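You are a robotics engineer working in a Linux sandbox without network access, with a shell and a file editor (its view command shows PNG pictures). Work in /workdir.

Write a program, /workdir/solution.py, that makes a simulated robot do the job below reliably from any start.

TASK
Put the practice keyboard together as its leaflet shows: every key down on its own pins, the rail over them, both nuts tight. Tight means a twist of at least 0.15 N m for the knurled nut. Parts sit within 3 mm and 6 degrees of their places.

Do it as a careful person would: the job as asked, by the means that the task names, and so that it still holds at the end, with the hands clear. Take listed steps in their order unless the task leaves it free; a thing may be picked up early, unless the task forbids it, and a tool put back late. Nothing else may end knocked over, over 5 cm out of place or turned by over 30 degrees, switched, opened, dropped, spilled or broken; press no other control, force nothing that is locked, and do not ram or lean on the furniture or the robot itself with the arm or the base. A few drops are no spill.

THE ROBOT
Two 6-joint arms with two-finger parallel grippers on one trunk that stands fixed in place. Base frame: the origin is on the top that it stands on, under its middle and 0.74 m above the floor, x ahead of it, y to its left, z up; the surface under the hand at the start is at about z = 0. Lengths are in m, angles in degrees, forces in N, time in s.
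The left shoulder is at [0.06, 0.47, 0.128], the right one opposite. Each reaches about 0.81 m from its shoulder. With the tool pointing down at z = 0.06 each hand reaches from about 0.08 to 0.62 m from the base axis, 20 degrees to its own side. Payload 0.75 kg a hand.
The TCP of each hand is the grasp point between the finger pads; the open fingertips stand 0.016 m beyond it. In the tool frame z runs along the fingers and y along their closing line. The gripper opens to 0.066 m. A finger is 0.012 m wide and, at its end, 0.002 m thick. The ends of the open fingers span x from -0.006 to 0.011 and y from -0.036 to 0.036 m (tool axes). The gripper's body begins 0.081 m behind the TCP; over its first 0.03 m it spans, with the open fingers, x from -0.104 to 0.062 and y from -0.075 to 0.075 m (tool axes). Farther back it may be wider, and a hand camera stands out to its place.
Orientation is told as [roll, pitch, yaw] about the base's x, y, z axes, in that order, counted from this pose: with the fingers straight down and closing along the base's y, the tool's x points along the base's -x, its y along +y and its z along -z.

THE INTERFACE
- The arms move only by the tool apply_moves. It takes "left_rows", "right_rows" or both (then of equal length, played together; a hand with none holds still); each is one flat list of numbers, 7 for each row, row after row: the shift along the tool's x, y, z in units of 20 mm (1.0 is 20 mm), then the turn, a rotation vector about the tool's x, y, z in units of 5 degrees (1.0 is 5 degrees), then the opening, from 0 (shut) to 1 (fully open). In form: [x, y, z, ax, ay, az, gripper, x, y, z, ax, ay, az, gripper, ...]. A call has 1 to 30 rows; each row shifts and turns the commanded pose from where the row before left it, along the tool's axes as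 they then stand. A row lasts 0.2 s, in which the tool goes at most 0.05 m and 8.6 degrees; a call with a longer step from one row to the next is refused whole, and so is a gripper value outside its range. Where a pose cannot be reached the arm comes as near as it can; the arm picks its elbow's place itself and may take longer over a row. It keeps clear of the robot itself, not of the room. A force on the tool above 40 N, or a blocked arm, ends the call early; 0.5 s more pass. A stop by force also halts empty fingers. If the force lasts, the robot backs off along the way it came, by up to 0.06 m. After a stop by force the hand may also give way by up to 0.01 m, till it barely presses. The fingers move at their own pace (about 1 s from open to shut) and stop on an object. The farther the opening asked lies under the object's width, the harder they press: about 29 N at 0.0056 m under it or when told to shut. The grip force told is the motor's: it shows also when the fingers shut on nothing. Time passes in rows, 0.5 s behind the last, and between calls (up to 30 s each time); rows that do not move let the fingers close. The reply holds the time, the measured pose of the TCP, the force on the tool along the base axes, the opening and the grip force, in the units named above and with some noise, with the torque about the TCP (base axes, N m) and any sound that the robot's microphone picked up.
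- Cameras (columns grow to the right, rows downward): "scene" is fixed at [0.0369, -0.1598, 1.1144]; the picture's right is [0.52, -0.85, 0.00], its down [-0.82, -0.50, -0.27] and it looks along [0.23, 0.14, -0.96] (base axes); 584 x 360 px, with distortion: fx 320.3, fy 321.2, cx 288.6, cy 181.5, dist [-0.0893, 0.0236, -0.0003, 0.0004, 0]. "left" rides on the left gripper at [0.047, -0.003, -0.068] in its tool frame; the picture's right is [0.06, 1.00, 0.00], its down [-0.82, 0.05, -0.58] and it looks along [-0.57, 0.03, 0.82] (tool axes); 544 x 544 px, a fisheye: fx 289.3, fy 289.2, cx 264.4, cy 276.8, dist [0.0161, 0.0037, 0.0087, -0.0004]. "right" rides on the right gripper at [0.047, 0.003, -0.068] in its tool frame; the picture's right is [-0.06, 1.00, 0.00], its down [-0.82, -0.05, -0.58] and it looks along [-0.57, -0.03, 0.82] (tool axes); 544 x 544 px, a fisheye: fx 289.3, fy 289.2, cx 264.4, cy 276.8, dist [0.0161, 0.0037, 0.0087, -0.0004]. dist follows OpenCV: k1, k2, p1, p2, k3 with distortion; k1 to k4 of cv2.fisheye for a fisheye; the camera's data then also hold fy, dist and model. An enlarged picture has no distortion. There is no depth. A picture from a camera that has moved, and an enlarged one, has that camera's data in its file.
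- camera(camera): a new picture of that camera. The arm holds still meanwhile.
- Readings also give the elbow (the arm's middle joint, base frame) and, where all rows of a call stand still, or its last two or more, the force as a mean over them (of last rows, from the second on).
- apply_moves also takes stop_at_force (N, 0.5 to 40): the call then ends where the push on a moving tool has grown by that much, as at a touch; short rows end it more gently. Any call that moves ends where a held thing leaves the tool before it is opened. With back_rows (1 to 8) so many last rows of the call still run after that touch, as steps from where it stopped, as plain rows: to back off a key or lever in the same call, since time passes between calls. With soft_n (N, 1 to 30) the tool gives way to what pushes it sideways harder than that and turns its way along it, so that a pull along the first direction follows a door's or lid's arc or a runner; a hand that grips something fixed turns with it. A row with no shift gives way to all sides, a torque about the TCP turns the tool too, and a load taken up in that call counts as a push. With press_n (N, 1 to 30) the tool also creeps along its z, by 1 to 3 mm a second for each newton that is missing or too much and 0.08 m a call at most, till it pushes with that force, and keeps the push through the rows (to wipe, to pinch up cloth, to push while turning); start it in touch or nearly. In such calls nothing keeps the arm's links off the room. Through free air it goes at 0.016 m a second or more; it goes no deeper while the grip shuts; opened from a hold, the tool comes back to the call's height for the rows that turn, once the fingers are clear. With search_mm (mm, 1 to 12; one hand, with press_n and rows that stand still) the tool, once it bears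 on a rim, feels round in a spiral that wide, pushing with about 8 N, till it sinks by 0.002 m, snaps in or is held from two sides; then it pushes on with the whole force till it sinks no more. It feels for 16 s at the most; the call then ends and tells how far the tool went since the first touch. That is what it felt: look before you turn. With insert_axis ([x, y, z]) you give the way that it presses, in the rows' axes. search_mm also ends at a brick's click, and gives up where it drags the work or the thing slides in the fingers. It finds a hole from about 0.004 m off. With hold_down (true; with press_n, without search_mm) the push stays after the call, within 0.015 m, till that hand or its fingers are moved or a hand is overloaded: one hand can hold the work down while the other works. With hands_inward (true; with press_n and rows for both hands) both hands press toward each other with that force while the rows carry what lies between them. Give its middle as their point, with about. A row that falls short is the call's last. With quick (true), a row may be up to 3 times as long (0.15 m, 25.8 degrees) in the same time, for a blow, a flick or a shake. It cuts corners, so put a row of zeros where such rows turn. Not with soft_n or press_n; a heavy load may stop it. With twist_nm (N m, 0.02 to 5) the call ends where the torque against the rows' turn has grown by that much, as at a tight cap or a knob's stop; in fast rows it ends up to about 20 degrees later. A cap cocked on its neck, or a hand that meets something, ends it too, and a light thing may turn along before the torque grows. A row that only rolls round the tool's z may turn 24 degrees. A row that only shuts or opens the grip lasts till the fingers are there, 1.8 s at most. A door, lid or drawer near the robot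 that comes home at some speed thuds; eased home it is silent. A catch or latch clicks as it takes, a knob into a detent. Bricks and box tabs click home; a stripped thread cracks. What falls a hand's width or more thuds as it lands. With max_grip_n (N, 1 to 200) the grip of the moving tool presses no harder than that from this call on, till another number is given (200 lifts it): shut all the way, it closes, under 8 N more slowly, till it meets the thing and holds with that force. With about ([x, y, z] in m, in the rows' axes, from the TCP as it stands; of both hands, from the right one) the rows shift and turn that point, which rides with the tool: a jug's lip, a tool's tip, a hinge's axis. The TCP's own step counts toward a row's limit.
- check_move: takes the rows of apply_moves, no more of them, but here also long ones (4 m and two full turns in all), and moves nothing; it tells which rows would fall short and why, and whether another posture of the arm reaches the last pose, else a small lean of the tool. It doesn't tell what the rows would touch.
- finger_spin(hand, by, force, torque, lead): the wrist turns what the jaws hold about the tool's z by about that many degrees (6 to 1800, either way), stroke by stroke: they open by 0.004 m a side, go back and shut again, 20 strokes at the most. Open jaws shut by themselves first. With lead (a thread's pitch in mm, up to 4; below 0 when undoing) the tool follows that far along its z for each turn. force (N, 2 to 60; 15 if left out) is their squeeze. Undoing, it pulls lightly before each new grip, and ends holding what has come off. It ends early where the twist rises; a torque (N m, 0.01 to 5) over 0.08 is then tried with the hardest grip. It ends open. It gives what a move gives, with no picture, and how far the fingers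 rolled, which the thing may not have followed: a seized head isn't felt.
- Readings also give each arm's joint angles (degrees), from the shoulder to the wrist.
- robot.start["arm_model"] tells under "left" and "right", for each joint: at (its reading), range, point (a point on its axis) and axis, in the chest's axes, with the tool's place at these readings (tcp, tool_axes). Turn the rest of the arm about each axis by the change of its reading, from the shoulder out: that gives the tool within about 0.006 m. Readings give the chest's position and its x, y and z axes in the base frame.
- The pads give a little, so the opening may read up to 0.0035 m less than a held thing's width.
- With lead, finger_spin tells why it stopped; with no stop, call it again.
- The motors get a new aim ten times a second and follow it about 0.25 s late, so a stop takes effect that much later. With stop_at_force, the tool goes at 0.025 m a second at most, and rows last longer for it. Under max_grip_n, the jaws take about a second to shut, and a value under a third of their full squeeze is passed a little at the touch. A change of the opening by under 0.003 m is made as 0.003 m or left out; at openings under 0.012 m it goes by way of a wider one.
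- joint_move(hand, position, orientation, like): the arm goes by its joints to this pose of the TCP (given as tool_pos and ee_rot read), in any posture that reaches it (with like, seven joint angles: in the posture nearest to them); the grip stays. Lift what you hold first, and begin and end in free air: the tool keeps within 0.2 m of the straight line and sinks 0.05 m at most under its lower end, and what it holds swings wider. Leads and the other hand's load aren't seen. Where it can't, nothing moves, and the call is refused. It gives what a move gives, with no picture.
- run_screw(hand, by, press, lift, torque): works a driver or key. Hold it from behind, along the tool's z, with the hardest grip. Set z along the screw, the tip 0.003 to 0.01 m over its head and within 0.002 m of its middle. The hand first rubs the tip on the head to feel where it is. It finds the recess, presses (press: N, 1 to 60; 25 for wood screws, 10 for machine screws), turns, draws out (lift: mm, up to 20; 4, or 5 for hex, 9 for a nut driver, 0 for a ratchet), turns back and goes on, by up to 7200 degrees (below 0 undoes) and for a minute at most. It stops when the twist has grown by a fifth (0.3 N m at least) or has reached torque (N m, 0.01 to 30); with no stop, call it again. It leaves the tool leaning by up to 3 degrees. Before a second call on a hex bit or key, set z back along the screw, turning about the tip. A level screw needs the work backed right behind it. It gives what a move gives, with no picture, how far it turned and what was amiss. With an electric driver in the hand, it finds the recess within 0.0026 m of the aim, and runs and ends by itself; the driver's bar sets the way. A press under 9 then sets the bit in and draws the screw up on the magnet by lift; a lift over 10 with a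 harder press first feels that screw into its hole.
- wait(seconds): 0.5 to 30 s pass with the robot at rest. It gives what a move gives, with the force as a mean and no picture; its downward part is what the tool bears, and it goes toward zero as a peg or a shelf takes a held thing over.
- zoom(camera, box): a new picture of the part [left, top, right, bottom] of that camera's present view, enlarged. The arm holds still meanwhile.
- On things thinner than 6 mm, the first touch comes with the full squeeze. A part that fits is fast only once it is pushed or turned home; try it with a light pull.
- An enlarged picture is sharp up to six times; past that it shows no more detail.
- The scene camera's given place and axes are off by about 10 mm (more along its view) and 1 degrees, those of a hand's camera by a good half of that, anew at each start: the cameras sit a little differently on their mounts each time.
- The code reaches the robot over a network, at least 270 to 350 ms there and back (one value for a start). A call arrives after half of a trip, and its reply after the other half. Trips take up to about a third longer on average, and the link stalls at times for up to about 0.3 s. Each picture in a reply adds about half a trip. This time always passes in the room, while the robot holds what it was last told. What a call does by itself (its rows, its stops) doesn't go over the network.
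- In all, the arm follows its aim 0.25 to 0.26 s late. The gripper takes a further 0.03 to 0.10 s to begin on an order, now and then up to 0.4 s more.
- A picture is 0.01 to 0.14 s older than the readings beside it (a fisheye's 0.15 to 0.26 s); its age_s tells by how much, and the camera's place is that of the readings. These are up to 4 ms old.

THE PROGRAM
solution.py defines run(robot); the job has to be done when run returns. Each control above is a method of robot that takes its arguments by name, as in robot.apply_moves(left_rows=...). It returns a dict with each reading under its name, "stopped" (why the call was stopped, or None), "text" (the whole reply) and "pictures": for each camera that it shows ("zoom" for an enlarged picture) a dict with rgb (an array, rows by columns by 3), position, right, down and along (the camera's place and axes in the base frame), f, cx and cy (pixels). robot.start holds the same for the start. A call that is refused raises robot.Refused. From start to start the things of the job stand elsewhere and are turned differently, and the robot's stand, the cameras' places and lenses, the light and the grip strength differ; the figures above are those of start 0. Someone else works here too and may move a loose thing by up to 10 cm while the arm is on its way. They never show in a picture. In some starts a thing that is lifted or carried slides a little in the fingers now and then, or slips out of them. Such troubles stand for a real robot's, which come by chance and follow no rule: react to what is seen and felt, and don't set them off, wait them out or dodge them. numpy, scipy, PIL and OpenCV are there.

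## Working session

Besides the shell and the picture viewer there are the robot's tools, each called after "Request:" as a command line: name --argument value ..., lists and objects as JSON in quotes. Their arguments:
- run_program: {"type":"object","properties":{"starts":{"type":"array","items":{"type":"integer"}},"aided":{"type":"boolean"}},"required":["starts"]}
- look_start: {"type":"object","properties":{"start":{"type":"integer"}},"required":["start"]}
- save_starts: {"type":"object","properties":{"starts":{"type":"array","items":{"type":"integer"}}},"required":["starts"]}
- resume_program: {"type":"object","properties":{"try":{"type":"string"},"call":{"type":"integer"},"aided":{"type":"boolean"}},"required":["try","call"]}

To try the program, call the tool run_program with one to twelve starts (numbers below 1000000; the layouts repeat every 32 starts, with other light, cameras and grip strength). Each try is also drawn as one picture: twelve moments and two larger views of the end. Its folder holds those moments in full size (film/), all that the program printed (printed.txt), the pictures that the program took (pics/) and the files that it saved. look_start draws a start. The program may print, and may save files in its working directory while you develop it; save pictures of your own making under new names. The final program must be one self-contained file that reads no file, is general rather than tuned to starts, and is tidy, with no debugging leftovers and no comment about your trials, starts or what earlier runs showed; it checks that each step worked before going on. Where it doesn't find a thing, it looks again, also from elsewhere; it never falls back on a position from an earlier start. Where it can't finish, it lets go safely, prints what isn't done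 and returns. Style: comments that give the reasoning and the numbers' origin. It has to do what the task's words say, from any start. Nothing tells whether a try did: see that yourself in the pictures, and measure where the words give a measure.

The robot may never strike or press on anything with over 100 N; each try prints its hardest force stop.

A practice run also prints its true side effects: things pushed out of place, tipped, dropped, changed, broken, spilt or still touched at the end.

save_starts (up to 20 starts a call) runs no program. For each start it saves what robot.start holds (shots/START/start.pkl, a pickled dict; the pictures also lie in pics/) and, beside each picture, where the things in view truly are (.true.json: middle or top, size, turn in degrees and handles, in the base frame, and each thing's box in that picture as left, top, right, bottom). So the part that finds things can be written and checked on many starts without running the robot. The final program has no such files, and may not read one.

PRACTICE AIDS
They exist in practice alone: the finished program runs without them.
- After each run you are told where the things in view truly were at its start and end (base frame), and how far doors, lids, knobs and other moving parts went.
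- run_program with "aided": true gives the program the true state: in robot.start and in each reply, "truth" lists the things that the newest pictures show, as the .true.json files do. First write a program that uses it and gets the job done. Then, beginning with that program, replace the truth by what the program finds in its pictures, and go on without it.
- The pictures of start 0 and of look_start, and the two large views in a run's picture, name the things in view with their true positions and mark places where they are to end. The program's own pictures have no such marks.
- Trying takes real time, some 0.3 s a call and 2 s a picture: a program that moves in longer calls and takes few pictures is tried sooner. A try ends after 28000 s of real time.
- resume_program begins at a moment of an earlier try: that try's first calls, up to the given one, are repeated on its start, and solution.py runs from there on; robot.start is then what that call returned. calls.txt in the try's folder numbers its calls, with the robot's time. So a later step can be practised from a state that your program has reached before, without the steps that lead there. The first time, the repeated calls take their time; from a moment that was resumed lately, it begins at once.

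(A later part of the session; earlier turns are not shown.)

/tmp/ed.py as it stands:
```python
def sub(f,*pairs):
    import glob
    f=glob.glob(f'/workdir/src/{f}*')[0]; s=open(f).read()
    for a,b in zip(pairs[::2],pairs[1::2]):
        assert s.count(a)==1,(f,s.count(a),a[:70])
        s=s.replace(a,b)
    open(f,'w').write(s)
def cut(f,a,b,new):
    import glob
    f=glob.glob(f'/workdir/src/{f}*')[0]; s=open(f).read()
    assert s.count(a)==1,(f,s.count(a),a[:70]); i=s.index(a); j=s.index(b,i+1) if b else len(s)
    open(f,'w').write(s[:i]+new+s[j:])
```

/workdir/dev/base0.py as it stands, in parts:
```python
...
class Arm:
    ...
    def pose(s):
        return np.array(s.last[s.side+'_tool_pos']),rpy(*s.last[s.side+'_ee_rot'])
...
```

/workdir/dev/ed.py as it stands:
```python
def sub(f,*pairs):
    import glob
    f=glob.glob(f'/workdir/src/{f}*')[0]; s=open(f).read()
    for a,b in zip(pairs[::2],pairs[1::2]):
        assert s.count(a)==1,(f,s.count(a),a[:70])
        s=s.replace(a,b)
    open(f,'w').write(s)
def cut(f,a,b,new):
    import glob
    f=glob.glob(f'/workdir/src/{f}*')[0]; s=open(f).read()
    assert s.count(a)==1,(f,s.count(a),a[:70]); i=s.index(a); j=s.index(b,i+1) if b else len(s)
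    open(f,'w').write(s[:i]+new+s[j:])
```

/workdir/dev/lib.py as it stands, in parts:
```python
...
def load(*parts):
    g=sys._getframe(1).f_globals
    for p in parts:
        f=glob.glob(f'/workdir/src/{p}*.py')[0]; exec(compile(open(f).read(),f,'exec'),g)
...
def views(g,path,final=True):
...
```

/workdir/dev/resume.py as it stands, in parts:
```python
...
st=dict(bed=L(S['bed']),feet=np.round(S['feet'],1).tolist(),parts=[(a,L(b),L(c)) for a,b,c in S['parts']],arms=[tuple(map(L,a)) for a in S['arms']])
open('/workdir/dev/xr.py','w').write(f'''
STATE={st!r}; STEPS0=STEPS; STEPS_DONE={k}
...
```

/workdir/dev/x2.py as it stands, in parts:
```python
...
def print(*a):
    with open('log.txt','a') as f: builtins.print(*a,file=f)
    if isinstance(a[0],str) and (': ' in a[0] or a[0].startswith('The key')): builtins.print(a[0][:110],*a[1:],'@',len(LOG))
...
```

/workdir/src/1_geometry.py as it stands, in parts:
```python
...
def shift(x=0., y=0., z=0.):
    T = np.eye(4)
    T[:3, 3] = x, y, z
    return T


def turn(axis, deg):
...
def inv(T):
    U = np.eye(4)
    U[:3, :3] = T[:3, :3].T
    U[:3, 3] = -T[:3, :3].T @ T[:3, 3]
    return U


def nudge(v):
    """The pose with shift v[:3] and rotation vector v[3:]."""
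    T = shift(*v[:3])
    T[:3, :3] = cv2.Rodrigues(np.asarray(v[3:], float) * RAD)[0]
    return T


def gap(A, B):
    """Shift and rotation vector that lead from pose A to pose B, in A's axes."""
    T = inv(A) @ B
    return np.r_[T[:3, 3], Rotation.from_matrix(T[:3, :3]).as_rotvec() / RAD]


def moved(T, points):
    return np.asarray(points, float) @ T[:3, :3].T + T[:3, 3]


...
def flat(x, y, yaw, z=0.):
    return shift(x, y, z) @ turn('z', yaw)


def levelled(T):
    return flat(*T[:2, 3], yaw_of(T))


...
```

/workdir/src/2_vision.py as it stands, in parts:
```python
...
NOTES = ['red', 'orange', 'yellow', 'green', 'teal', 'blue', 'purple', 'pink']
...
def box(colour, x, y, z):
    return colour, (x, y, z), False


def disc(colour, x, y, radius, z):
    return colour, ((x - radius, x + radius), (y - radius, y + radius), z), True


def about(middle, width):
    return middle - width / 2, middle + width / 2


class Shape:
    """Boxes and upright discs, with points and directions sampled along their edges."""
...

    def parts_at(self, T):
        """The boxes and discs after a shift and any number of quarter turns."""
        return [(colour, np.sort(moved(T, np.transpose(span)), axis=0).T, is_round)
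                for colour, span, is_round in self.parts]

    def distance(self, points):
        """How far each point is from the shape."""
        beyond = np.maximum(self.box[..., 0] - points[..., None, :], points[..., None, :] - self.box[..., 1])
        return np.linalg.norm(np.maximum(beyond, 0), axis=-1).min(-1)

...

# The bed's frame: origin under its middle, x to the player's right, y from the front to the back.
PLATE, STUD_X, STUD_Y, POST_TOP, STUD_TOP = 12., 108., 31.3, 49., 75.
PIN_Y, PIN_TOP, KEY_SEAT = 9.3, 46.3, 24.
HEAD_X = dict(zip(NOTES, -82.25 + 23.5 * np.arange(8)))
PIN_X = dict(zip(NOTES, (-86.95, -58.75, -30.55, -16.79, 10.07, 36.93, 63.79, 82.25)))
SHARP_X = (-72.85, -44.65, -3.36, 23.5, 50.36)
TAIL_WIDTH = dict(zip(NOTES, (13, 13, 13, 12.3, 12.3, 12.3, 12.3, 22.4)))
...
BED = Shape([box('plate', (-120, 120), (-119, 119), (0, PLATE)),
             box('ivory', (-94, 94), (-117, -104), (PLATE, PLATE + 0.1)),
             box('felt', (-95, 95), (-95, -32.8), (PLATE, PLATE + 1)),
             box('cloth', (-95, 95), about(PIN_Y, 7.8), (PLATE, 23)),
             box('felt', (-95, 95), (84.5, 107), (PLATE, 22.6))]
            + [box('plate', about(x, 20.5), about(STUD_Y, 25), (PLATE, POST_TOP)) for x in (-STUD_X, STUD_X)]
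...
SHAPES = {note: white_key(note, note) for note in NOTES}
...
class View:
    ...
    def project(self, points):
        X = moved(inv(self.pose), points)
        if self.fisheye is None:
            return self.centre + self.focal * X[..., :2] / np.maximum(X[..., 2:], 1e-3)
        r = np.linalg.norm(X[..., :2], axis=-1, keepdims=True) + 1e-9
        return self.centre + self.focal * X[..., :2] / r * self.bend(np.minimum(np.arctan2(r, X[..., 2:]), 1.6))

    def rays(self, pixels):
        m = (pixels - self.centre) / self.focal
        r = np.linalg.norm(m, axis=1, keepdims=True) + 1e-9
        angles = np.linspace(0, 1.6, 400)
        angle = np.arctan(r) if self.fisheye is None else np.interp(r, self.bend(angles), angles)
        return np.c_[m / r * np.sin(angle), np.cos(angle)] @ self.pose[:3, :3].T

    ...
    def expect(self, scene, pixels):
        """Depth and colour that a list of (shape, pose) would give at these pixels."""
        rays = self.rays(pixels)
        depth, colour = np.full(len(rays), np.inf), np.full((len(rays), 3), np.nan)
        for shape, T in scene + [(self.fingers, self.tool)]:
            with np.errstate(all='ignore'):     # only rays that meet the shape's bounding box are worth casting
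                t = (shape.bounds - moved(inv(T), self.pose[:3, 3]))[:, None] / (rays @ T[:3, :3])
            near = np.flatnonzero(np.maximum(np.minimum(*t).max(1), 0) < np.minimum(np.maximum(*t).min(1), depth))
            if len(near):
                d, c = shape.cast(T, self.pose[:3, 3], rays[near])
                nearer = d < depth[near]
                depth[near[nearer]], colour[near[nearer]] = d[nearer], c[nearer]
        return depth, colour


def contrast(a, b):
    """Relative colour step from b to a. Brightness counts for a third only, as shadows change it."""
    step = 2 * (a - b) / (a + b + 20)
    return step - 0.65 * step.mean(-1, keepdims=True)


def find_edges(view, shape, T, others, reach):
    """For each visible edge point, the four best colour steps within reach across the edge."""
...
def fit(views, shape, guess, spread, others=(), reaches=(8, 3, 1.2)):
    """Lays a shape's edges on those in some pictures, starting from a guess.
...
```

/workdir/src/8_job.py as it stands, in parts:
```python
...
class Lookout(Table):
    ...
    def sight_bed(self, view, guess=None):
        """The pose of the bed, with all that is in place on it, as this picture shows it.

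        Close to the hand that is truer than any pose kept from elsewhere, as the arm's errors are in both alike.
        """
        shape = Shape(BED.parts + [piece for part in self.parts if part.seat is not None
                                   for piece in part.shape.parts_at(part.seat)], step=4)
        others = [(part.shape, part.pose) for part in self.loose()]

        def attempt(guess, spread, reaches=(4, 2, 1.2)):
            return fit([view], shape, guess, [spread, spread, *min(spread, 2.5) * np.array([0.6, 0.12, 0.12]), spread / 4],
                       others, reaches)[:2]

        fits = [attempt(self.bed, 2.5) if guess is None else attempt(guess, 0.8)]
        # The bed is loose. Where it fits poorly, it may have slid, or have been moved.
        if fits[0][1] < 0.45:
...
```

View /workdir/pics/m.png

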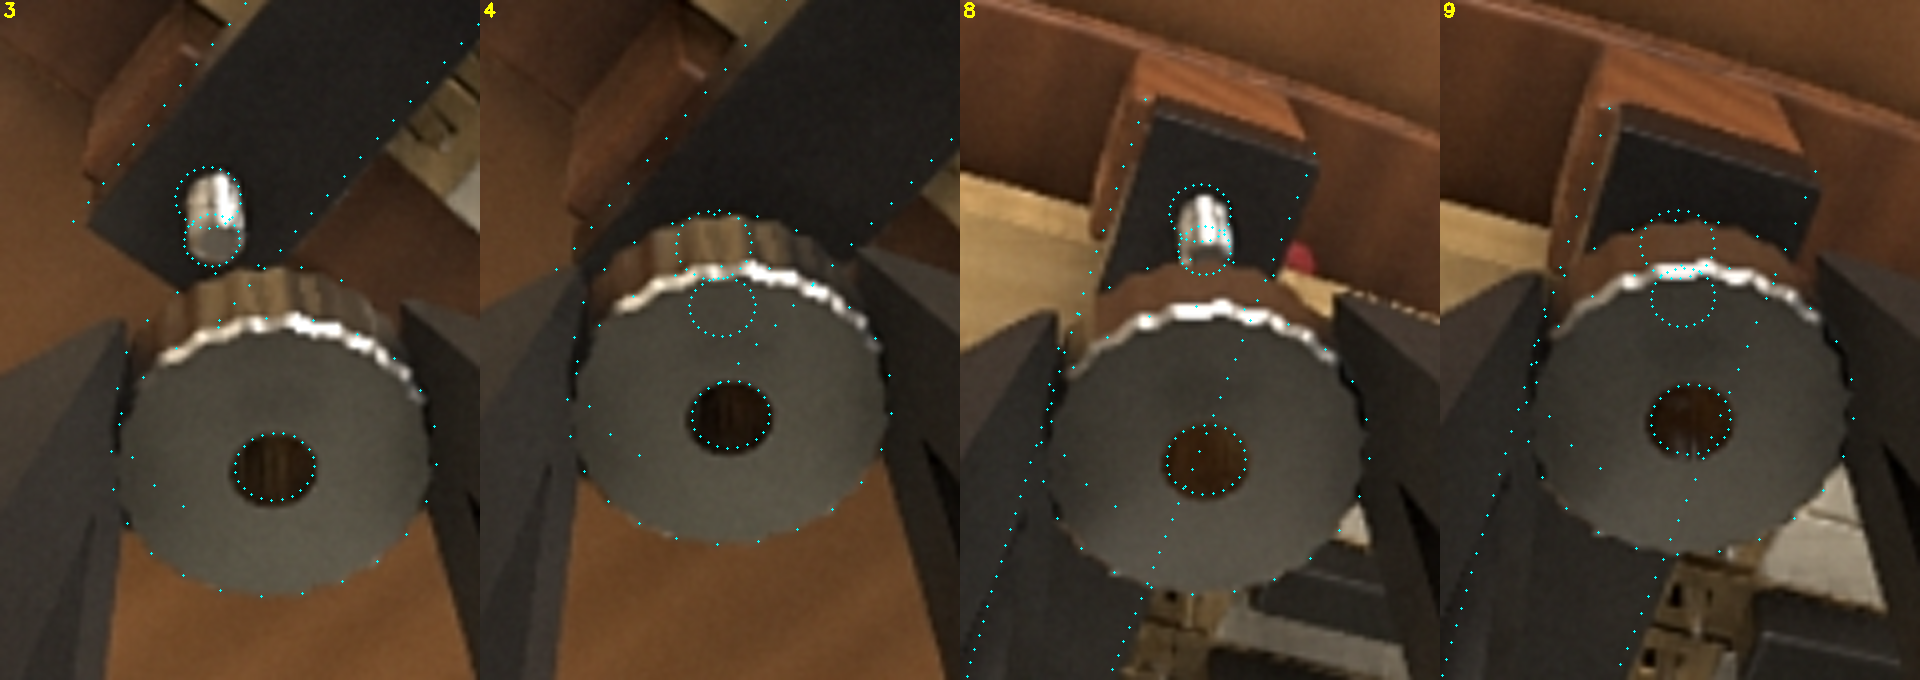

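```bash
cd /workdir; grep -E "^  (held|bed) (9|10|11|12) " runs/026_start158/log.txt | sed 's/  */ /g'; cat > dev/n3.py <<'E'
# rail and stud against the bed fit, in nut-stage views
import sys; sys.path.insert(0,'dev')
from lib import *
load(1,2,3,4,5,6,7)
np.set_printoptions(precision=2,suppress=True,linewidth=200)
plate=Shape(BED.parts)
for run in ['023_start107','023_start98','024_start139','024_start158']:
    A,V=views(globals(),'runs/'+run,final=False); out=[]; kk=[]
    for v in V:
        F=dict(v.log['fits'])
        if v.tag!='nut' or 'bed' not in F: continue
        B=F['bed']; keys=[(SHAPES[k],B@shift(PIN_X[k],PIN_Y,KEY_SEAT)) for k in NOTES]+[(SHAPES['sharp'],B@shift(x,PIN_Y,KEY_SEAT)) for x in SHARP_X]
        R=B@flat(0,STUD_Y,90,POST_TOP); oth=[(SHAPES['nut'],F['nut'])] if 'nut' in F else []
        T,q,H,n=fit([v],SHAPES['rail'],R,(2,2,0.3,0.1,0.1,0.5),keys+[(BED,B)]+oth,(4,2,1.2))
        if q>0.5: out.append(np.r_[gap(B,levelled(T)@shift(z=49))[:3]])
        kk.append(gap(levelled(B),B)[2:5])
    print(run,len(out),np.mean(out,0),np.std(out,0),'bed z/tilt',np.mean(kk,0))
E
python3 dev/n3.py; cat dev/lib.py | sed -n '/^def views/,/^def true_pose/p'
```

```text
 held 9 0.82 3 [-0.16 -0.17 -0.14 -0.38 0.56 0. ]
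 bed 9 ['0.46'] [ 0.25 -0.27 -0.94 -0.41 -0.07 0.05]
 held 10 0.82 3 [-0.15 -0.04 -0.16 -0.26 0.4 0. ]
 bed 10 ['0.47'] [-0.04 0.46 -1.02 -0.47 -0.01 0.03]
 held 11 0.77 3 [-0.08 0.09 0.67 -0.58 1.17 0. ]
 bed 11 ['0.49'] [-0.17 -0.05 -1.11 -0.51 0.03 0.03]
 held 12 0.63 7 [ -3.24 -2.05 1.8 -10. 17.25 0.22]
 bed 12 ['0.49'] [-0.12 -0.09 -1.1 -0.56 0.05 -0.03]
023_start107 2 [-0.51 31.91 51.06] [0.51 0.32 0.07] bed z/tilt [-1.06 -0.73 -0.23]
023_start98 4 [ 0.43 30.57 50.6 ] [1.21 0.34 0.34] bed z/tilt [-1.35 -0.22 -0.02]
024_start139 13 [-1.64 31.18 50.01] [0.54 0.26 0.6 ] bed z/tilt [-1.2 -0.6  0.1]
024_start158 1 [-1.09 30.25 51.03] [0. 0. 0.] bed z/tilt [-1.23 -0.25  0.08]
def views(g,path,final=True):
    st=int(path.split('start')[1].split('/')[0]); log=sum((pickle.load(open(f,'rb')) for f in sorted(glob.glob(path+'/log*.pkl'))),[]); out=[]
    A={s:g['Arm'](Fake(st),s) for s in ('left','right')}
    log=[l for l in log if 'pic' in l]
    files=[f for f in sorted(glob.glob(path+'/pics/*.png'),key=lambda f:int(f.split('/')[-1].split('_')[0])) if '/000_' not in f and 'scene' not in f]
    for l,f in zip(log,files):
        if 'rgb' not in l['pic']: l['pic']['rgb']=cv2.imread(f)[...,::-1]
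    for l in log:
        if 'rgb' not in l['pic']: l['pic']['rgb']=cv2.imdecode(l['jpg'],1)[...,::-1]
    for s,a in A.items():
        L=[l for l in log if l['side']==s]
        if L: a.errors=L[-1]['errors']
    for l in log:
        a=A[l['side']]; e=a.errors if final else l['errors']
        a.width=l['width']; v=g['View'](l['pic'],a,l['q']); v.pose,v.tool=a.true_camera(l['q'],e),a.true_tool(l['q'],e); v.tag=l['tag']; v.n=len(out); v.log=l; out.append(v)
    return A,out
def refine(g,make,p0,step,cases,spread=(2,3,3,2,1,1),rounds=3):
    """joint fit of shape parameters and poses; cases = [[view,T,others]]"""
    p=np.array(p0,float); fit,fe,moved,nudge=g['fit'],g['find_edges'],g['moved'],g['nudge']
    for r in range(rounds):
        sh=make(p); Hs=np.diag(1/np.square(np.array(step,float)*6)); b=np.zeros(len(p)); Q=[]
        alt=[make(p+d) for d in np.eye(len(p))*1e-3]
        for c in cases:
            v,T,oth=c; T,q,_=fit(v,sh,T,spread,oth,(3,1.5,1.2)); c[1]=T; Q.append(q)
            e=fe(v,sh,T,oth,2.5 if r==0 else 1.5)
            if e is None: continue
            P,u,n,sc,off,score=e
            idx=[np.flatnonzero((sh.points==x).all(1))[0] for x in P]
            ac=lambda U,X:((v.project(moved(U,X))-u)*n).sum(1)
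            J=np.stack([ac(T@nudge(d),P)/0.02 for d in 0.02*np.eye(6)],1)
            K=np.stack([ac(T,a.points[idx])/1e-3 if len(a.points)==len(sh.points) else 0*sc for a in alt],1)
            sg=np.hypot((1.5 if r==0 else 0.7 if r<rounds-1 else 0.4)*sc,0.6); vote=score*np.exp(-0.5*(off/sg[:,None])**2); f=vote.sum(1); w=f/(f+.15)/np.hypot(0.25*sc,0.6)**2/6; m=(vote*off).sum(1)/(f+1e-9)
            A=J.T@(J*w[:,None])+np.diag(1/np.square(np.array(spread,float))); B=J.T@(K*w[:,None])
            Hs+=K.T@(K*w[:,None])-B.T@np.linalg.solve(A,B); b+=K.T@(w*m)-B.T@np.linalg.solve(A,J.T@(w*m))
        p+=np.linalg.solve(Hs,b); print('q %.2f'%np.mean(Q),p)
    print('sd',np.sqrt(np.diag(np.linalg.inv(Hs)))); return p
def true_pose(g,k):
```

```bash
cd /workdir; python3 - <<'E'
import re,glob,numpy as np,collections
np.set_printoptions(precision=2,suppress=True,linewidth=200)
D=collections.defaultdict(list)
num=lambda s:[float(x) for x in s.split()]
for f in glob.glob('runs/02[34]*/log.txt'):
    kind=None
    for l in open(f):
        if m:=re.match(r'(\w+) (left|right) ',l): kind=m[1]
        if m:=re.match(r'  bed \d+ \[.*?\] \[(.*?)\]',l): b=num(m[1])
        if m:=re.match(r'  SEATED \d+ ([\d.]+) \[(.*?)\]',l): D[kind].append([float(m[1]),*num(m[2]),*b[2:5]])
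for k,v in D.items(): print('%-7s'%k,len(v),np.median(v,0),'qmin %.2f'%np.min(v,0)[0],np.std(v,0)[1:5])
E
```

```text
red     19 [ 0.97 -0.27 -0.26 -1.84 -0.56  0.   -0.06 -0.04  0.06  0.11] qmin 0.89 [1.01 0.58 0.55 0.21]
orange  17 [ 0.98 -0.19 -0.09 -1.54 -0.4   0.01 -0.02 -0.15 -0.03 -0.19] qmin 0.89 [0.27 0.64 0.42 0.22]
yellow  15 [ 0.96 -0.08 -0.39 -1.24 -0.58  0.    0.14 -0.09  0.07 -0.35] qmin 0.82 [0.37 0.58 0.5  0.19]
green   18 [ 0.97  0.16  0.01 -1.04 -0.43  0.08  0.08 -0.34 -0.11 -0.24] qmin 0.87 [0.4  0.6  0.97 0.71]
teal    14 [ 0.98  0.06 -0.07 -1.29 -0.21  0.06  0.09 -0.38 -0.04 -0.46] qmin 0.95 [0.29 0.72 0.5  0.2 ]
blue    13 [ 0.98 -0.04  0.23 -1.23 -0.26  0.03  0.03 -0.45 -0.15 -0.26] qmin 0.89 [0.3  0.56 0.44 0.27]
purple  12 [ 0.98 -0.14 -0.15 -1.27 -0.07 -0.02  0.13 -0.66 -0.21 -0.22] qmin 0.89 [0.36 0.44 0.53 0.32]
pink    10 [ 0.93  0.29  0.1  -0.12  0.2   0.06  0.29 -1.69 -0.59  0.04] qmin 0.81 [0.35 0.35 1.39 0.82]
sharp   38 [ 0.57 -0.17 -0.01  0.46 -0.49 -0.12 -0.22 -1.14 -0.7  -0.08] qmin 0.29 [0.38 0.66 1.   0.78]
rail    5 [ 0.86 -0.93  0.    0.22  0.58 -0.04  0.04 -1.61 -0.89 -0.04] qmin 0.83 [0.88 0.29 0.61 0.29]
nut     4 [ 0.9  -0.32 -0.3   6.23  1.46 -0.32 -0.21 -0.94 -0.41 -0.23] qmin 0.74 [0.75 0.32 1.26 1.2 ]
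tighten 4 [ 0.7  -0.42 -0.32  1.65 -0.4   0.32 -0.03 -1.27 -0.64  0.11] qmin 0.56 [0.68 0.19 0.19 0.38]
```

```bash
cd /workdir; cp -r src dev/src_024; cat > /tmp/e.py <<'E'
import sys; sys.path.insert(0,'/workdir/dev')
from ed import *
cut(2,"    def parts_at(self, T):","    def distance(self, points):","")
sub(2,"""

# The bed's frame:""",'''

def cast(scene, eye, rays):
    """Depth and colour where rays first meet a list of (shape, pose)."""
    depth, colour = np.full(len(rays), np.inf), np.full((len(rays), 3), np.nan)
    for shape, T in scene:
        with np.errstate(all='ignore'):     # only rays that meet the shape's bounding box are worth casting
            t = (shape.bounds - moved(inv(T), eye))[:, None] / (rays @ T[:3, :3])
        near = np.flatnonzero(np.maximum(np.minimum(*t).max(1), 0) < np.minimum(np.maximum(*t).min(1), depth))
        if len(near):
            d, c = shape.cast(T, eye, rays[near])
            nearer = d < depth[near]
            depth[near[nearer]], colour[near[nearer]] = d[nearer], c[nearer]
    return depth, colour


class Group:
    """A list of (shape, pose) that is matched and fitted as one shape."""

    def __init__(self, members):
        self.members = members
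        self.points = np.vstack([moved(T, shape.points[::2]) for shape, T in members])
        self.tangents = np.vstack([shape.tangents[::2] @ T[:3, :3].T for shape, T in members])
        self.bounds = np.array([self.points.min(0) - 1, self.points.max(0) + 1])

    def cast(self, T, eye, rays):
        return cast([(shape, T @ U) for shape, U in self.members], eye, rays)


# The bed's frame:''')
cut(2,"""        rays = self.rays(pixels)
        depth, colour = np.full""","\n\ndef contrast(","""        return cast(scene + [(self.fingers, self.tool)], self.pose[:3, 3], self.rays(pixels))
""")
cut(8,"        shape = Shape(BED.parts +","        others = [(part.shape","""        shape = Group([(BED, np.eye(4))] + [(part.shape, part.seat) for part in self.parts if part.seat is not None])
""")
E
python3 /tmp/e.py; sed -n '/^def cut/,$p' dev/ed.py; grep -n -A8 "def expect" src/2_vision.py; cat > dev/n4.py <<'E'
# joint refinement of the seats and the bed's heights
import sys; sys.path.insert(0,'dev')
from lib import *
load(1,2,3,4,5,6,7)
np.set_printoptions(precision=2,suppress=True,linewidth=200)
P=BED.parts; base=Shape(P[:3]+P[9:]); cloth=Shape(P[3:4]); felt=Shape(P[4:5]); post=Shape(P[5:6]); stud=Shape(P[7:8],step=1)
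names='clothz feltz postx posty postz studx study studz keyy keyz keyt sharpy sharpz sharpt raily railz'.split()
def make(p,n,sharps):
    d=dict(zip(names,p)); M=[(base,np.eye(4)),(cloth,shift(z=d['clothz'])),(felt,shift(z=d['feltz']))]
    for s in (-1,1): M+=[(post,shift(108*(s+1)+s*d['postx'],d['posty'],d['postz'])),(stud,shift(108*(s+1)+s*d['studx'],d['study'],d['studz']))]
    M+=[(SHAPES[k],shift(PIN_X[k],PIN_Y+d['keyy'],KEY_SEAT+d['keyz'])@turn('x',d['keyt'])) for k in NOTES[:n]]
    M+=[(SHAPES['sharp'],shift(x,PIN_Y+d['sharpy'],KEY_SEAT+d['sharpz'])@turn('x',d['sharpt'])) for x in SHARP_X[:max(0,n-8)]]
    if n>13: M.append((SHAPES['rail'],flat(0,STUD_Y+d['raily'],90,POST_TOP+d['railz'])))
    return Group(M)
cases=[]
for run in ['023_start107','023_start98','024_start139','024_start158','024_start144','023_start103','023_start105']:
    A,V=views(globals(),'runs/'+run,final=False); S=pickle.load(open('runs/'+run+'/states.pkl','rb')); C=[]
    for v in V:
        F=dict(v.log['fits'])
        if 'bed' not in F or v.tag not in SHAPES or len(F)<2: continue
        n=sum(p[2] is not None for p in [s for s in S if s['n']<=v.n][-1]['parts'])
        if n<15: C.append([v,F['bed'],[(SHAPES[k],T) for k,T in F.items() if k!='bed'],n])
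    cases+=[c for i,c in enumerate(C) if i%3==0 or c[3]>=13]
print(len(cases)); p=np.zeros(len(names)); p[[9,10,12,13,15]]=-1.6,-0.5,-1.2,-0.6,-1.5
for r in range(4):
    Hs=np.diag([1/4.]*len(p)); b=np.zeros(len(p)); Q=[]; G={n:[make(p+d,n,0) for d in np.r_[np.zeros((1,len(p))),np.eye(len(p))*1e-2]] for n in range(15)}; Z=[]
    for c in cases:
        v,T,oth,n=c; sh,*alt=G[n]; spread=np.array([3,3,3,1,1,1.]); T,q,*_=fit([v],sh,T,spread,oth,(3,1.5,1.2)); c[1]=T; Q.append(q); Z.append(np.r_[n,gap(levelled(T),T)[2:4]])
        e=find_edges(v,sh,T,oth,2.5 if r==0 else 1.5)
        if e is None: continue
        X,u,nn,sc,off,score=e; key={x.tobytes():i for i,x in enumerate(sh.points)}; idx=[key[x.tobytes()] for x in X]
        ac=lambda U,X:((v.project(moved(U,X))-u)*nn).sum(1)
        J=np.stack([ac(T@nudge(d),X)/0.02 for d in 0.02*np.eye(6)],1); K=np.stack([ac(T,a.points[idx])/1e-2 for a in alt],1)
        sg=np.hypot((1.2 if r==0 else 0.6)*sc,0.6); vote=score*np.exp(-0.5*(off/sg[:,None])**2); f=vote.sum(1); w=f/(f+.15)/np.hypot(0.25*sc,0.6)**2/6; m=(vote*off).sum(1)/(f+1e-9)
        A_=J.T@(J*w[:,None])+np.diag(1/spread**2); B=J.T@(K*w[:,None])
        Hs+=K.T@(K*w[:,None])-B.T@np.linalg.solve(A_,B); b+=K.T@(w*m)-B.T@np.linalg.solve(A_,J.T@(w*m))
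    p+=np.linalg.solve(Hs,b); Z=np.array(Z); print('q %.2f'%np.mean(Q),p,[Z[(Z[:,0]>=a)&(Z[:,0]<b_)].mean(0)[1:] for a,b_ in((0,4),(4,9),(9,15))])
print(names); print('sd',np.sqrt(np.diag(np.linalg.inv(Hs))))
E
timeout 570 python3 dev/n4.py
```

```text
def cut(f,a,b,new):
    import glob
    f=glob.glob(f'/workdir/src/{f}*')[0]; s=open(f).read()
    assert s.count(a)==1,(f,s.count(a),a[:70]); i=s.index(a); j=s.index(b,i+1) if b else len(s)
    open(f,'w').write(s[:i]+new+s[j:])
217:    def expect(self, scene, pixels):
218-        """Depth and colour that a list of (shape, pose) would give at these pixels."""
219-        return cast(scene + [(self.fingers, self.tool)], self.pose[:3, 3], self.rays(pixels))
220-
221-
222-def contrast(a, b):
223-    """Relative colour step from b to a. Brightness counts for a third only, as shadows change it."""
224-    step = 2 * (a - b) / (a + b + 20)
225-    return step - 0.65 * step.mean(-1, keepdims=True)
172
q 0.59 [-1.01  1.23 -0.34 -0.68  0.12  0.26 -0.13 -0.23  0.07 -1.27 -0.32  0.07 -2.36  0.25 -0.43 -1.21] [array([ 0.15, -0.12]), array([ 0.35, -0.14]), array([ 0.08, -0.34])]
q 0.62 [-1.03  1.54 -0.44 -0.89  0.36  0.4  -0.11 -0.27  0.06 -1.2  -0.23  0.07 -2.67  0.66 -0.6  -0.78] [array([-0.14, -0.37]), array([ 0.02, -0.26]), array([-0.03, -0.44])]
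q 0.62 [-1.04  1.89 -0.54 -1.07  0.53  0.25 -0.34 -0.68  0.04 -1.11 -0.14  0.09 -2.9   1.03 -0.85 -0.74] [array([-0.3 , -0.49]), array([-0.08, -0.35]), array([-0.07, -0.55])]
q 0.63 [-1.05  2.2  -0.61 -1.21  0.57  0.34 -0.46 -0.87  0.02 -0.99 -0.06  0.12 -3.08  1.38 -1.07 -0.73] [array([-0.42, -0.61]), array([-0.2 , -0.46]), array([-0.13, -0.65])]
['clothz', 'feltz', 'postx', 'posty', 'postz', 'studx', 'study', 'studz', 'keyy', 'keyz', 'keyt', 'sharpy', 'sharpz', 'sharpt', 'raily', 'railz']
sd [2.   0.21 0.1  0.09 0.22 0.14 0.13 0.19 0.03 0.12 0.06 0.05 0.13 0.08 0.1  0.33]
```

```bash
cd /workdir; cat > dev/n5.py <<'E'
import sys; sys.path.insert(0,'dev')
from lib import *
import re
load(1,2,3,4,5,6,7)
np.set_printoptions(precision=2,suppress=True,linewidth=200)
Z={}
for run in sorted(glob.glob('runs/024*')):
    log=sum((pickle.load(open(f,'rb')) for f in sorted(glob.glob(run+'/log*.pkl'))),[])
    for n in re.findall(r'  sight (\d+) (?:0\.[89]|1\.0)',open(run+'/log.txt').read()):
        k,T=log[int(n)]['fits'][0]; Z.setdefault('white' if k in NOTES else k,[]).append(T[2,3])
for k,z in Z.items(): print(k,len(z),np.median(z).round(2),np.std(z).round(2))
E
python3 dev/n5.py; python3 - <<'E'
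import json,glob
f=sorted(glob.glob('/workdir/shots/*/pics/*scene*.true.json'))[0]; d=json.load(open(f)); d=d if isinstance(d,list) else d.get('things',d)
for k in d:
    if any(w in k['name'] for w in ('bed','red','rail','nut')): print({a:b for a,b in k.items() if a!='box'})
E
```

```text
white 122 -1.58 0.98
sharp 24 -1.23 0.57
rail 3 -0.18 0.34
nut 8 0.18 0.86
{'name': 'key bed', 'centre': [0.305, -0.025, 0.038], 'size': [0.24, 0.238, 0.075], 'yaw': -99.0, 'tilt': 0, 'foot_top_z': [0.0, 0.075]}
{'name': 'red dot key', 'centre': [0.324, -0.293, 0.009], 'size': [0.022, 0.211, 0.018], 'yaw': 94.0, 'tilt': 0, 'foot_top_z': [0.0, 0.018]}
{'name': 'key stop rail', 'centre': [0.475, 0.265, 0.006], 'size': [0.24, 0.022, 0.012], 'yaw': -90.0, 'tilt': 0, 'foot_top_z': [0.0, 0.012]}
{'name': 'knurled nut', 'centre': [0.571, -0.351, 0.007], 'size': [0.025, 0.025, 0.014], 'yaw': 68.0, 'tilt': 0, 'foot_top_z': [0.0, 0.014]}
```

```bash
cd /workdir; cat > dev/n6.py <<'E'
import sys; sys.path.insert(0,'dev')
from lib import *
import re
load(1,2,3,4,5,6,7)
np.set_printoptions(precision=2,suppress=True,linewidth=200)
def white(note,p):
    wz,iz,front,back,iy,hy,dy,ly,g,dr,lr,gw=p; x=HEAD_X[note]-PIN_X[note]; head,tail=about(x,22.4+g),about(0,TAIL_WIDTH[note]+g)
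    return Shape([box('wood',about(0,TAIL_WIDTH[note]+gw),(hy,back),(0,wz)),box('wood',about(x,22.4+gw),(front,hy),(0,wz-0.1)),box('ivory',tail,(hy,iy),(iz-1.5,iz)),box('ivory',head,(front,hy),(iz-1.5,iz)),
        disc(note,x,dy,dr,(iz,iz+.1)),disc('lead',0,ly,lr,(wz,wz+.1)),box('hole',(-2.2,2.2),(-3.5,2.2),(wz,wz+.1))])
def sharp(note,p):
    wz,ez,front,back,ey,ef,ly,w,e,lr=p
    return Shape([box('wood',about(0,w),(front,back),(0,wz)),box('ebony',about(0,e),(ef,ey),(wz,ez)),disc('lead',0,ly,lr,(wz,wz+.1)),box('hole',(-2.2,2.2),(-3.5,2.2),(wz,wz+.1))])
make,p,kinds={'w':(white,[16.6,18,-111.5,99.5,-8.2,-62.4,-94.6,84.5,0.3,7.9,4.3,0.25],NOTES),'s':(sharp,[16.6,28,-60,100,-8.1,-60,85,11.8,9.6,3.8],['sharp'])}[sys.argv[1]]; p=np.array(p,float)
cases=[]
for run in sorted(glob.glob('runs/024*'))+(sorted(glob.glob('runs/023*')) if sys.argv[1]=='s' else []):
    A,V=views(globals(),run,final=False)
    for n in re.findall(r'  sight (\d+) (?:0\.[89]|1\.0)',open(run+'/log.txt').read()):
        v=V[int(n)]; k,T=v.log['fits'][0]
        if k in kinds and abs(T[2,3])<5 and T[2,2]>0.99: cases.append([v,T,k])
print(len(cases))
for r in range(5):
    Hs=np.eye(len(p))/9; b=np.zeros(len(p)); Q=[]; Z=[]; G={k:[make(k,p+d) for d in np.r_[np.zeros((1,len(p))),np.eye(len(p))*1e-3]] for k in kinds}
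    for c in cases:
        v,T,k=c; sh,*alt=G[k]; spread=np.array([3,3,1,.4,.4,1.]); G0=levelled(T); T,q,*_=fit([v],sh,G0,spread,(),(3,1.5,1.2)); c[1]=T; Q.append(q); Z.append(gap(G0,T)[2:5])
        X,u,nn,sc,off,score=find_edges(v,sh,T,[],2 if r==0 else 1.5); key={x.tobytes():i for i,x in enumerate(sh.points)}; idx=[key[x.tobytes()] for x in X]
        ac=lambda U,X:((v.project(moved(U,X))-u)*nn).sum(1)
        J=np.stack([ac(T@nudge(d),X)/0.02 for d in 0.02*np.eye(6)],1); K=np.stack([ac(T,a.points[idx])/1e-3 if len(a.points)==len(sh.points) else 0*sc for a in alt],1)
        sg=np.hypot((1 if r==0 else 0.45)*sc,0.6); vote=score*np.exp(-0.5*(off/sg[:,None])**2); f=vote.sum(1); w=f/(f+.15)/np.hypot(0.25*sc,0.6)**2/6; m=(vote*off).sum(1)/(f+1e-9)
        A_=J.T@(J*w[:,None])+np.diag(1/spread**2); B=J.T@(K*w[:,None])
        Hs+=K.T@(K*w[:,None])-B.T@np.linalg.solve(A_,B); b+=K.T@(w*m)-B.T@np.linalg.solve(A_,J.T@(w*m)-gap(G0,T)/spread**2)
    p+=np.linalg.solve(Hs,b); print('q %.3f'%np.mean(Q),np.mean(Z,0),p)
print('sd',np.sqrt(np.diag(np.linalg.inv(Hs))))
E
(timeout 500 python3 dev/n6.py s > /tmp/s.txt 2>&1 &); timeout 500 python3 dev/n6.py w; sleep 5; cat /tmp/s.txt
```

```text
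(no output)
```

```bash
cd /workdir; pkill -f n6.py; free -m | head -2; nproc; sed -i 's/cases.append(\[v,T,k\])/cases.append([v,T,k]); v.log=None/' dev/n6.py; export OMP_NUM_THREADS=1 OPENBLAS_NUM_THREADS=1; time timeout 280 python3 -u dev/n6.py s; echo rc $?
```

```text
               total        used        free      shared  buff/cache   available
Mem:            3984         283        3795          13          59        3700
2
76
q 0.889 [-0.3  -0.08 -0.13] [ 16.73  30.56 -60.    98.99  -9.76 -60.14  84.09  11.89   9.25   3.73]
q 0.868 [-0.1   0.02 -0.14] [ 16.74  31.   -60.02  98.75 -10.25 -60.27  83.96  11.81   9.22   3.77]
q 0.878 [-0.07  0.02 -0.14] [ 16.38  31.05 -60.07  98.93 -10.6  -60.48  84.11  11.82   9.23   3.79]
q 0.883 [-0.05  0.02 -0.13] [ 16.02  30.97 -60.06  99.16 -10.8  -60.68  84.31  11.84   9.24   3.8 ]
q 0.887 [-0.02  0.01 -0.13] [ 15.71  30.87 -60.01  99.39 -10.92 -60.84  84.5   11.87   9.26   3.8 ]
sd [0.5  0.6  0.27 0.4  0.24 0.23 0.33 0.05 0.06 0.05]
rc 0
real	0m56.123s
user	0m49.094s
sys	0m3.402s
```

```bash
cd /workdir; export OMP_NUM_THREADS=1 OPENBLAS_NUM_THREADS=1; sed -i 's/^print(len(cases))/print(len(cases)); del V/; s/cases.append(\[v,T,k\]); v.log=None/v.rgb=v.rgb.copy(); cases.append([v,T,k]); v.log=None/' dev/n6.py; time timeout 500 python3 -u dev/n6.py w; echo rc $?
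```

```text
122
q 0.953 [-0.83  0.01 -0.01] [  15.45   16.72 -112.02   99.65   -8.31  -62.44  -94.85   84.62    0.55    7.9     4.27    0.37]
q 0.953 [-0.24  0.09  0.  ] [  15.31   16.71 -111.94   99.65   -8.35  -62.53  -94.88   84.69    0.36    7.9     4.31    0.21]
q 0.954 [-0.02  0.04  0.  ] [  15.27   16.65 -112.01   99.69   -8.36  -62.59  -94.95   84.73    0.33    7.9     4.31    0.21]
q 0.954 [-0.02  0.03  0.  ] [  15.27   16.65 -112.02   99.69   -8.37  -62.6   -94.96   84.73    0.33    7.9     4.31    0.2 ]
q 0.954 [-0.02  0.02  0.  ] [  15.25   16.65 -112.04   99.72   -8.38  -62.62  -94.98   84.74    0.33    7.9     4.31    0.21]
sd [0.3  0.3  0.23 0.26 0.15 0.16 0.2  0.23 0.05 0.02 0.04 0.04]
rc 0
real	0m40.371s
user	0m38.929s
sys	0m0.665s
```

```bash
cd /workdir; export OMP_NUM_THREADS=1 OPENBLAS_NUM_THREADS=1; python3 - <<'E'
s=open('dev/n6.py').read()
s=s.replace("wz,ez,front,back,ey,ef,ly,w,e,lr=p","wz,ez,front,back,ey,ef,ly,w,e,lr=p; wz=15.5; ez=27.3")
s=s.replace("make,p,kinds={","def nut(note,p):\n    r,h,z=p\n    return Shape([disc('chrome',0,0,8,(0,4)),disc('chrome',0,0,r,(z,14)),disc('hole',0,0,h,(-0.1,14.1))],step=1.5)\nmake,p,kinds={'n':(nut,[12.4,3.1,4],['nut']),")
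s=s.replace("(sorted(glob.glob('runs/023*')) if sys.argv[1]=='s' else [])","(sorted(glob.glob('runs/02[356]*')) if sys.argv[1]!='w' else [])").replace("spread=np.array([3,3,1,.4,.4,1.])","spread=np.array([3,3,1,.2,.2,1.])")
open('dev/n6.py','w').write(s)
E
timeout 280 python3 -u dev/n6.py s | tail -3;  timeout 280 python3 -u dev/n6.py n; grep -h -A4 "^FREE" runs/02*/log.txt | grep -E "FREE|width" | head
```

```text
q 0.880 [ 0.03  0.   -0.03] [ 16.6   28.   -60.11  99.52  -9.39 -60.96  84.61  11.9    9.54   3.81]
q 0.883 [ 0.01  0.   -0.03] [ 16.6   28.   -59.99  99.51  -9.42 -61.    84.6   11.89   9.55   3.81]
sd [3.   3.   0.18 0.18 0.11 0.11 0.13 0.03 0.04 0.04]
66
q 0.979 [ 0.33  0.   -0.01] [12.45  3.02 11.01]
q 0.976 [-0.03  0.   -0.  ] [12.48  3.05 13.39]
q 0.979 [ 0.06  0.   -0.  ] [12.49  3.05 13.39]
q 0.978 [ 0.01  0.   -0.  ] [12.49  3.05 13.39]
q 0.979 [ 0.01  0.   -0.  ] [12.49  3.05 13.39]
sd [0.02 0.03 3.  ]
FREE rail left 0 0 0.0 False
  width 21.0 22
FREE sharp left 0 -20 0.0 False
  width 9.9 10
FREE sharp left 0 -20 0.0 False
  width 9.9 10
FREE sharp left 0 -20 0.0 False
  width 9.9 10
FREE sharp left 0 -20 0.0 False
  width 9.9 10
```

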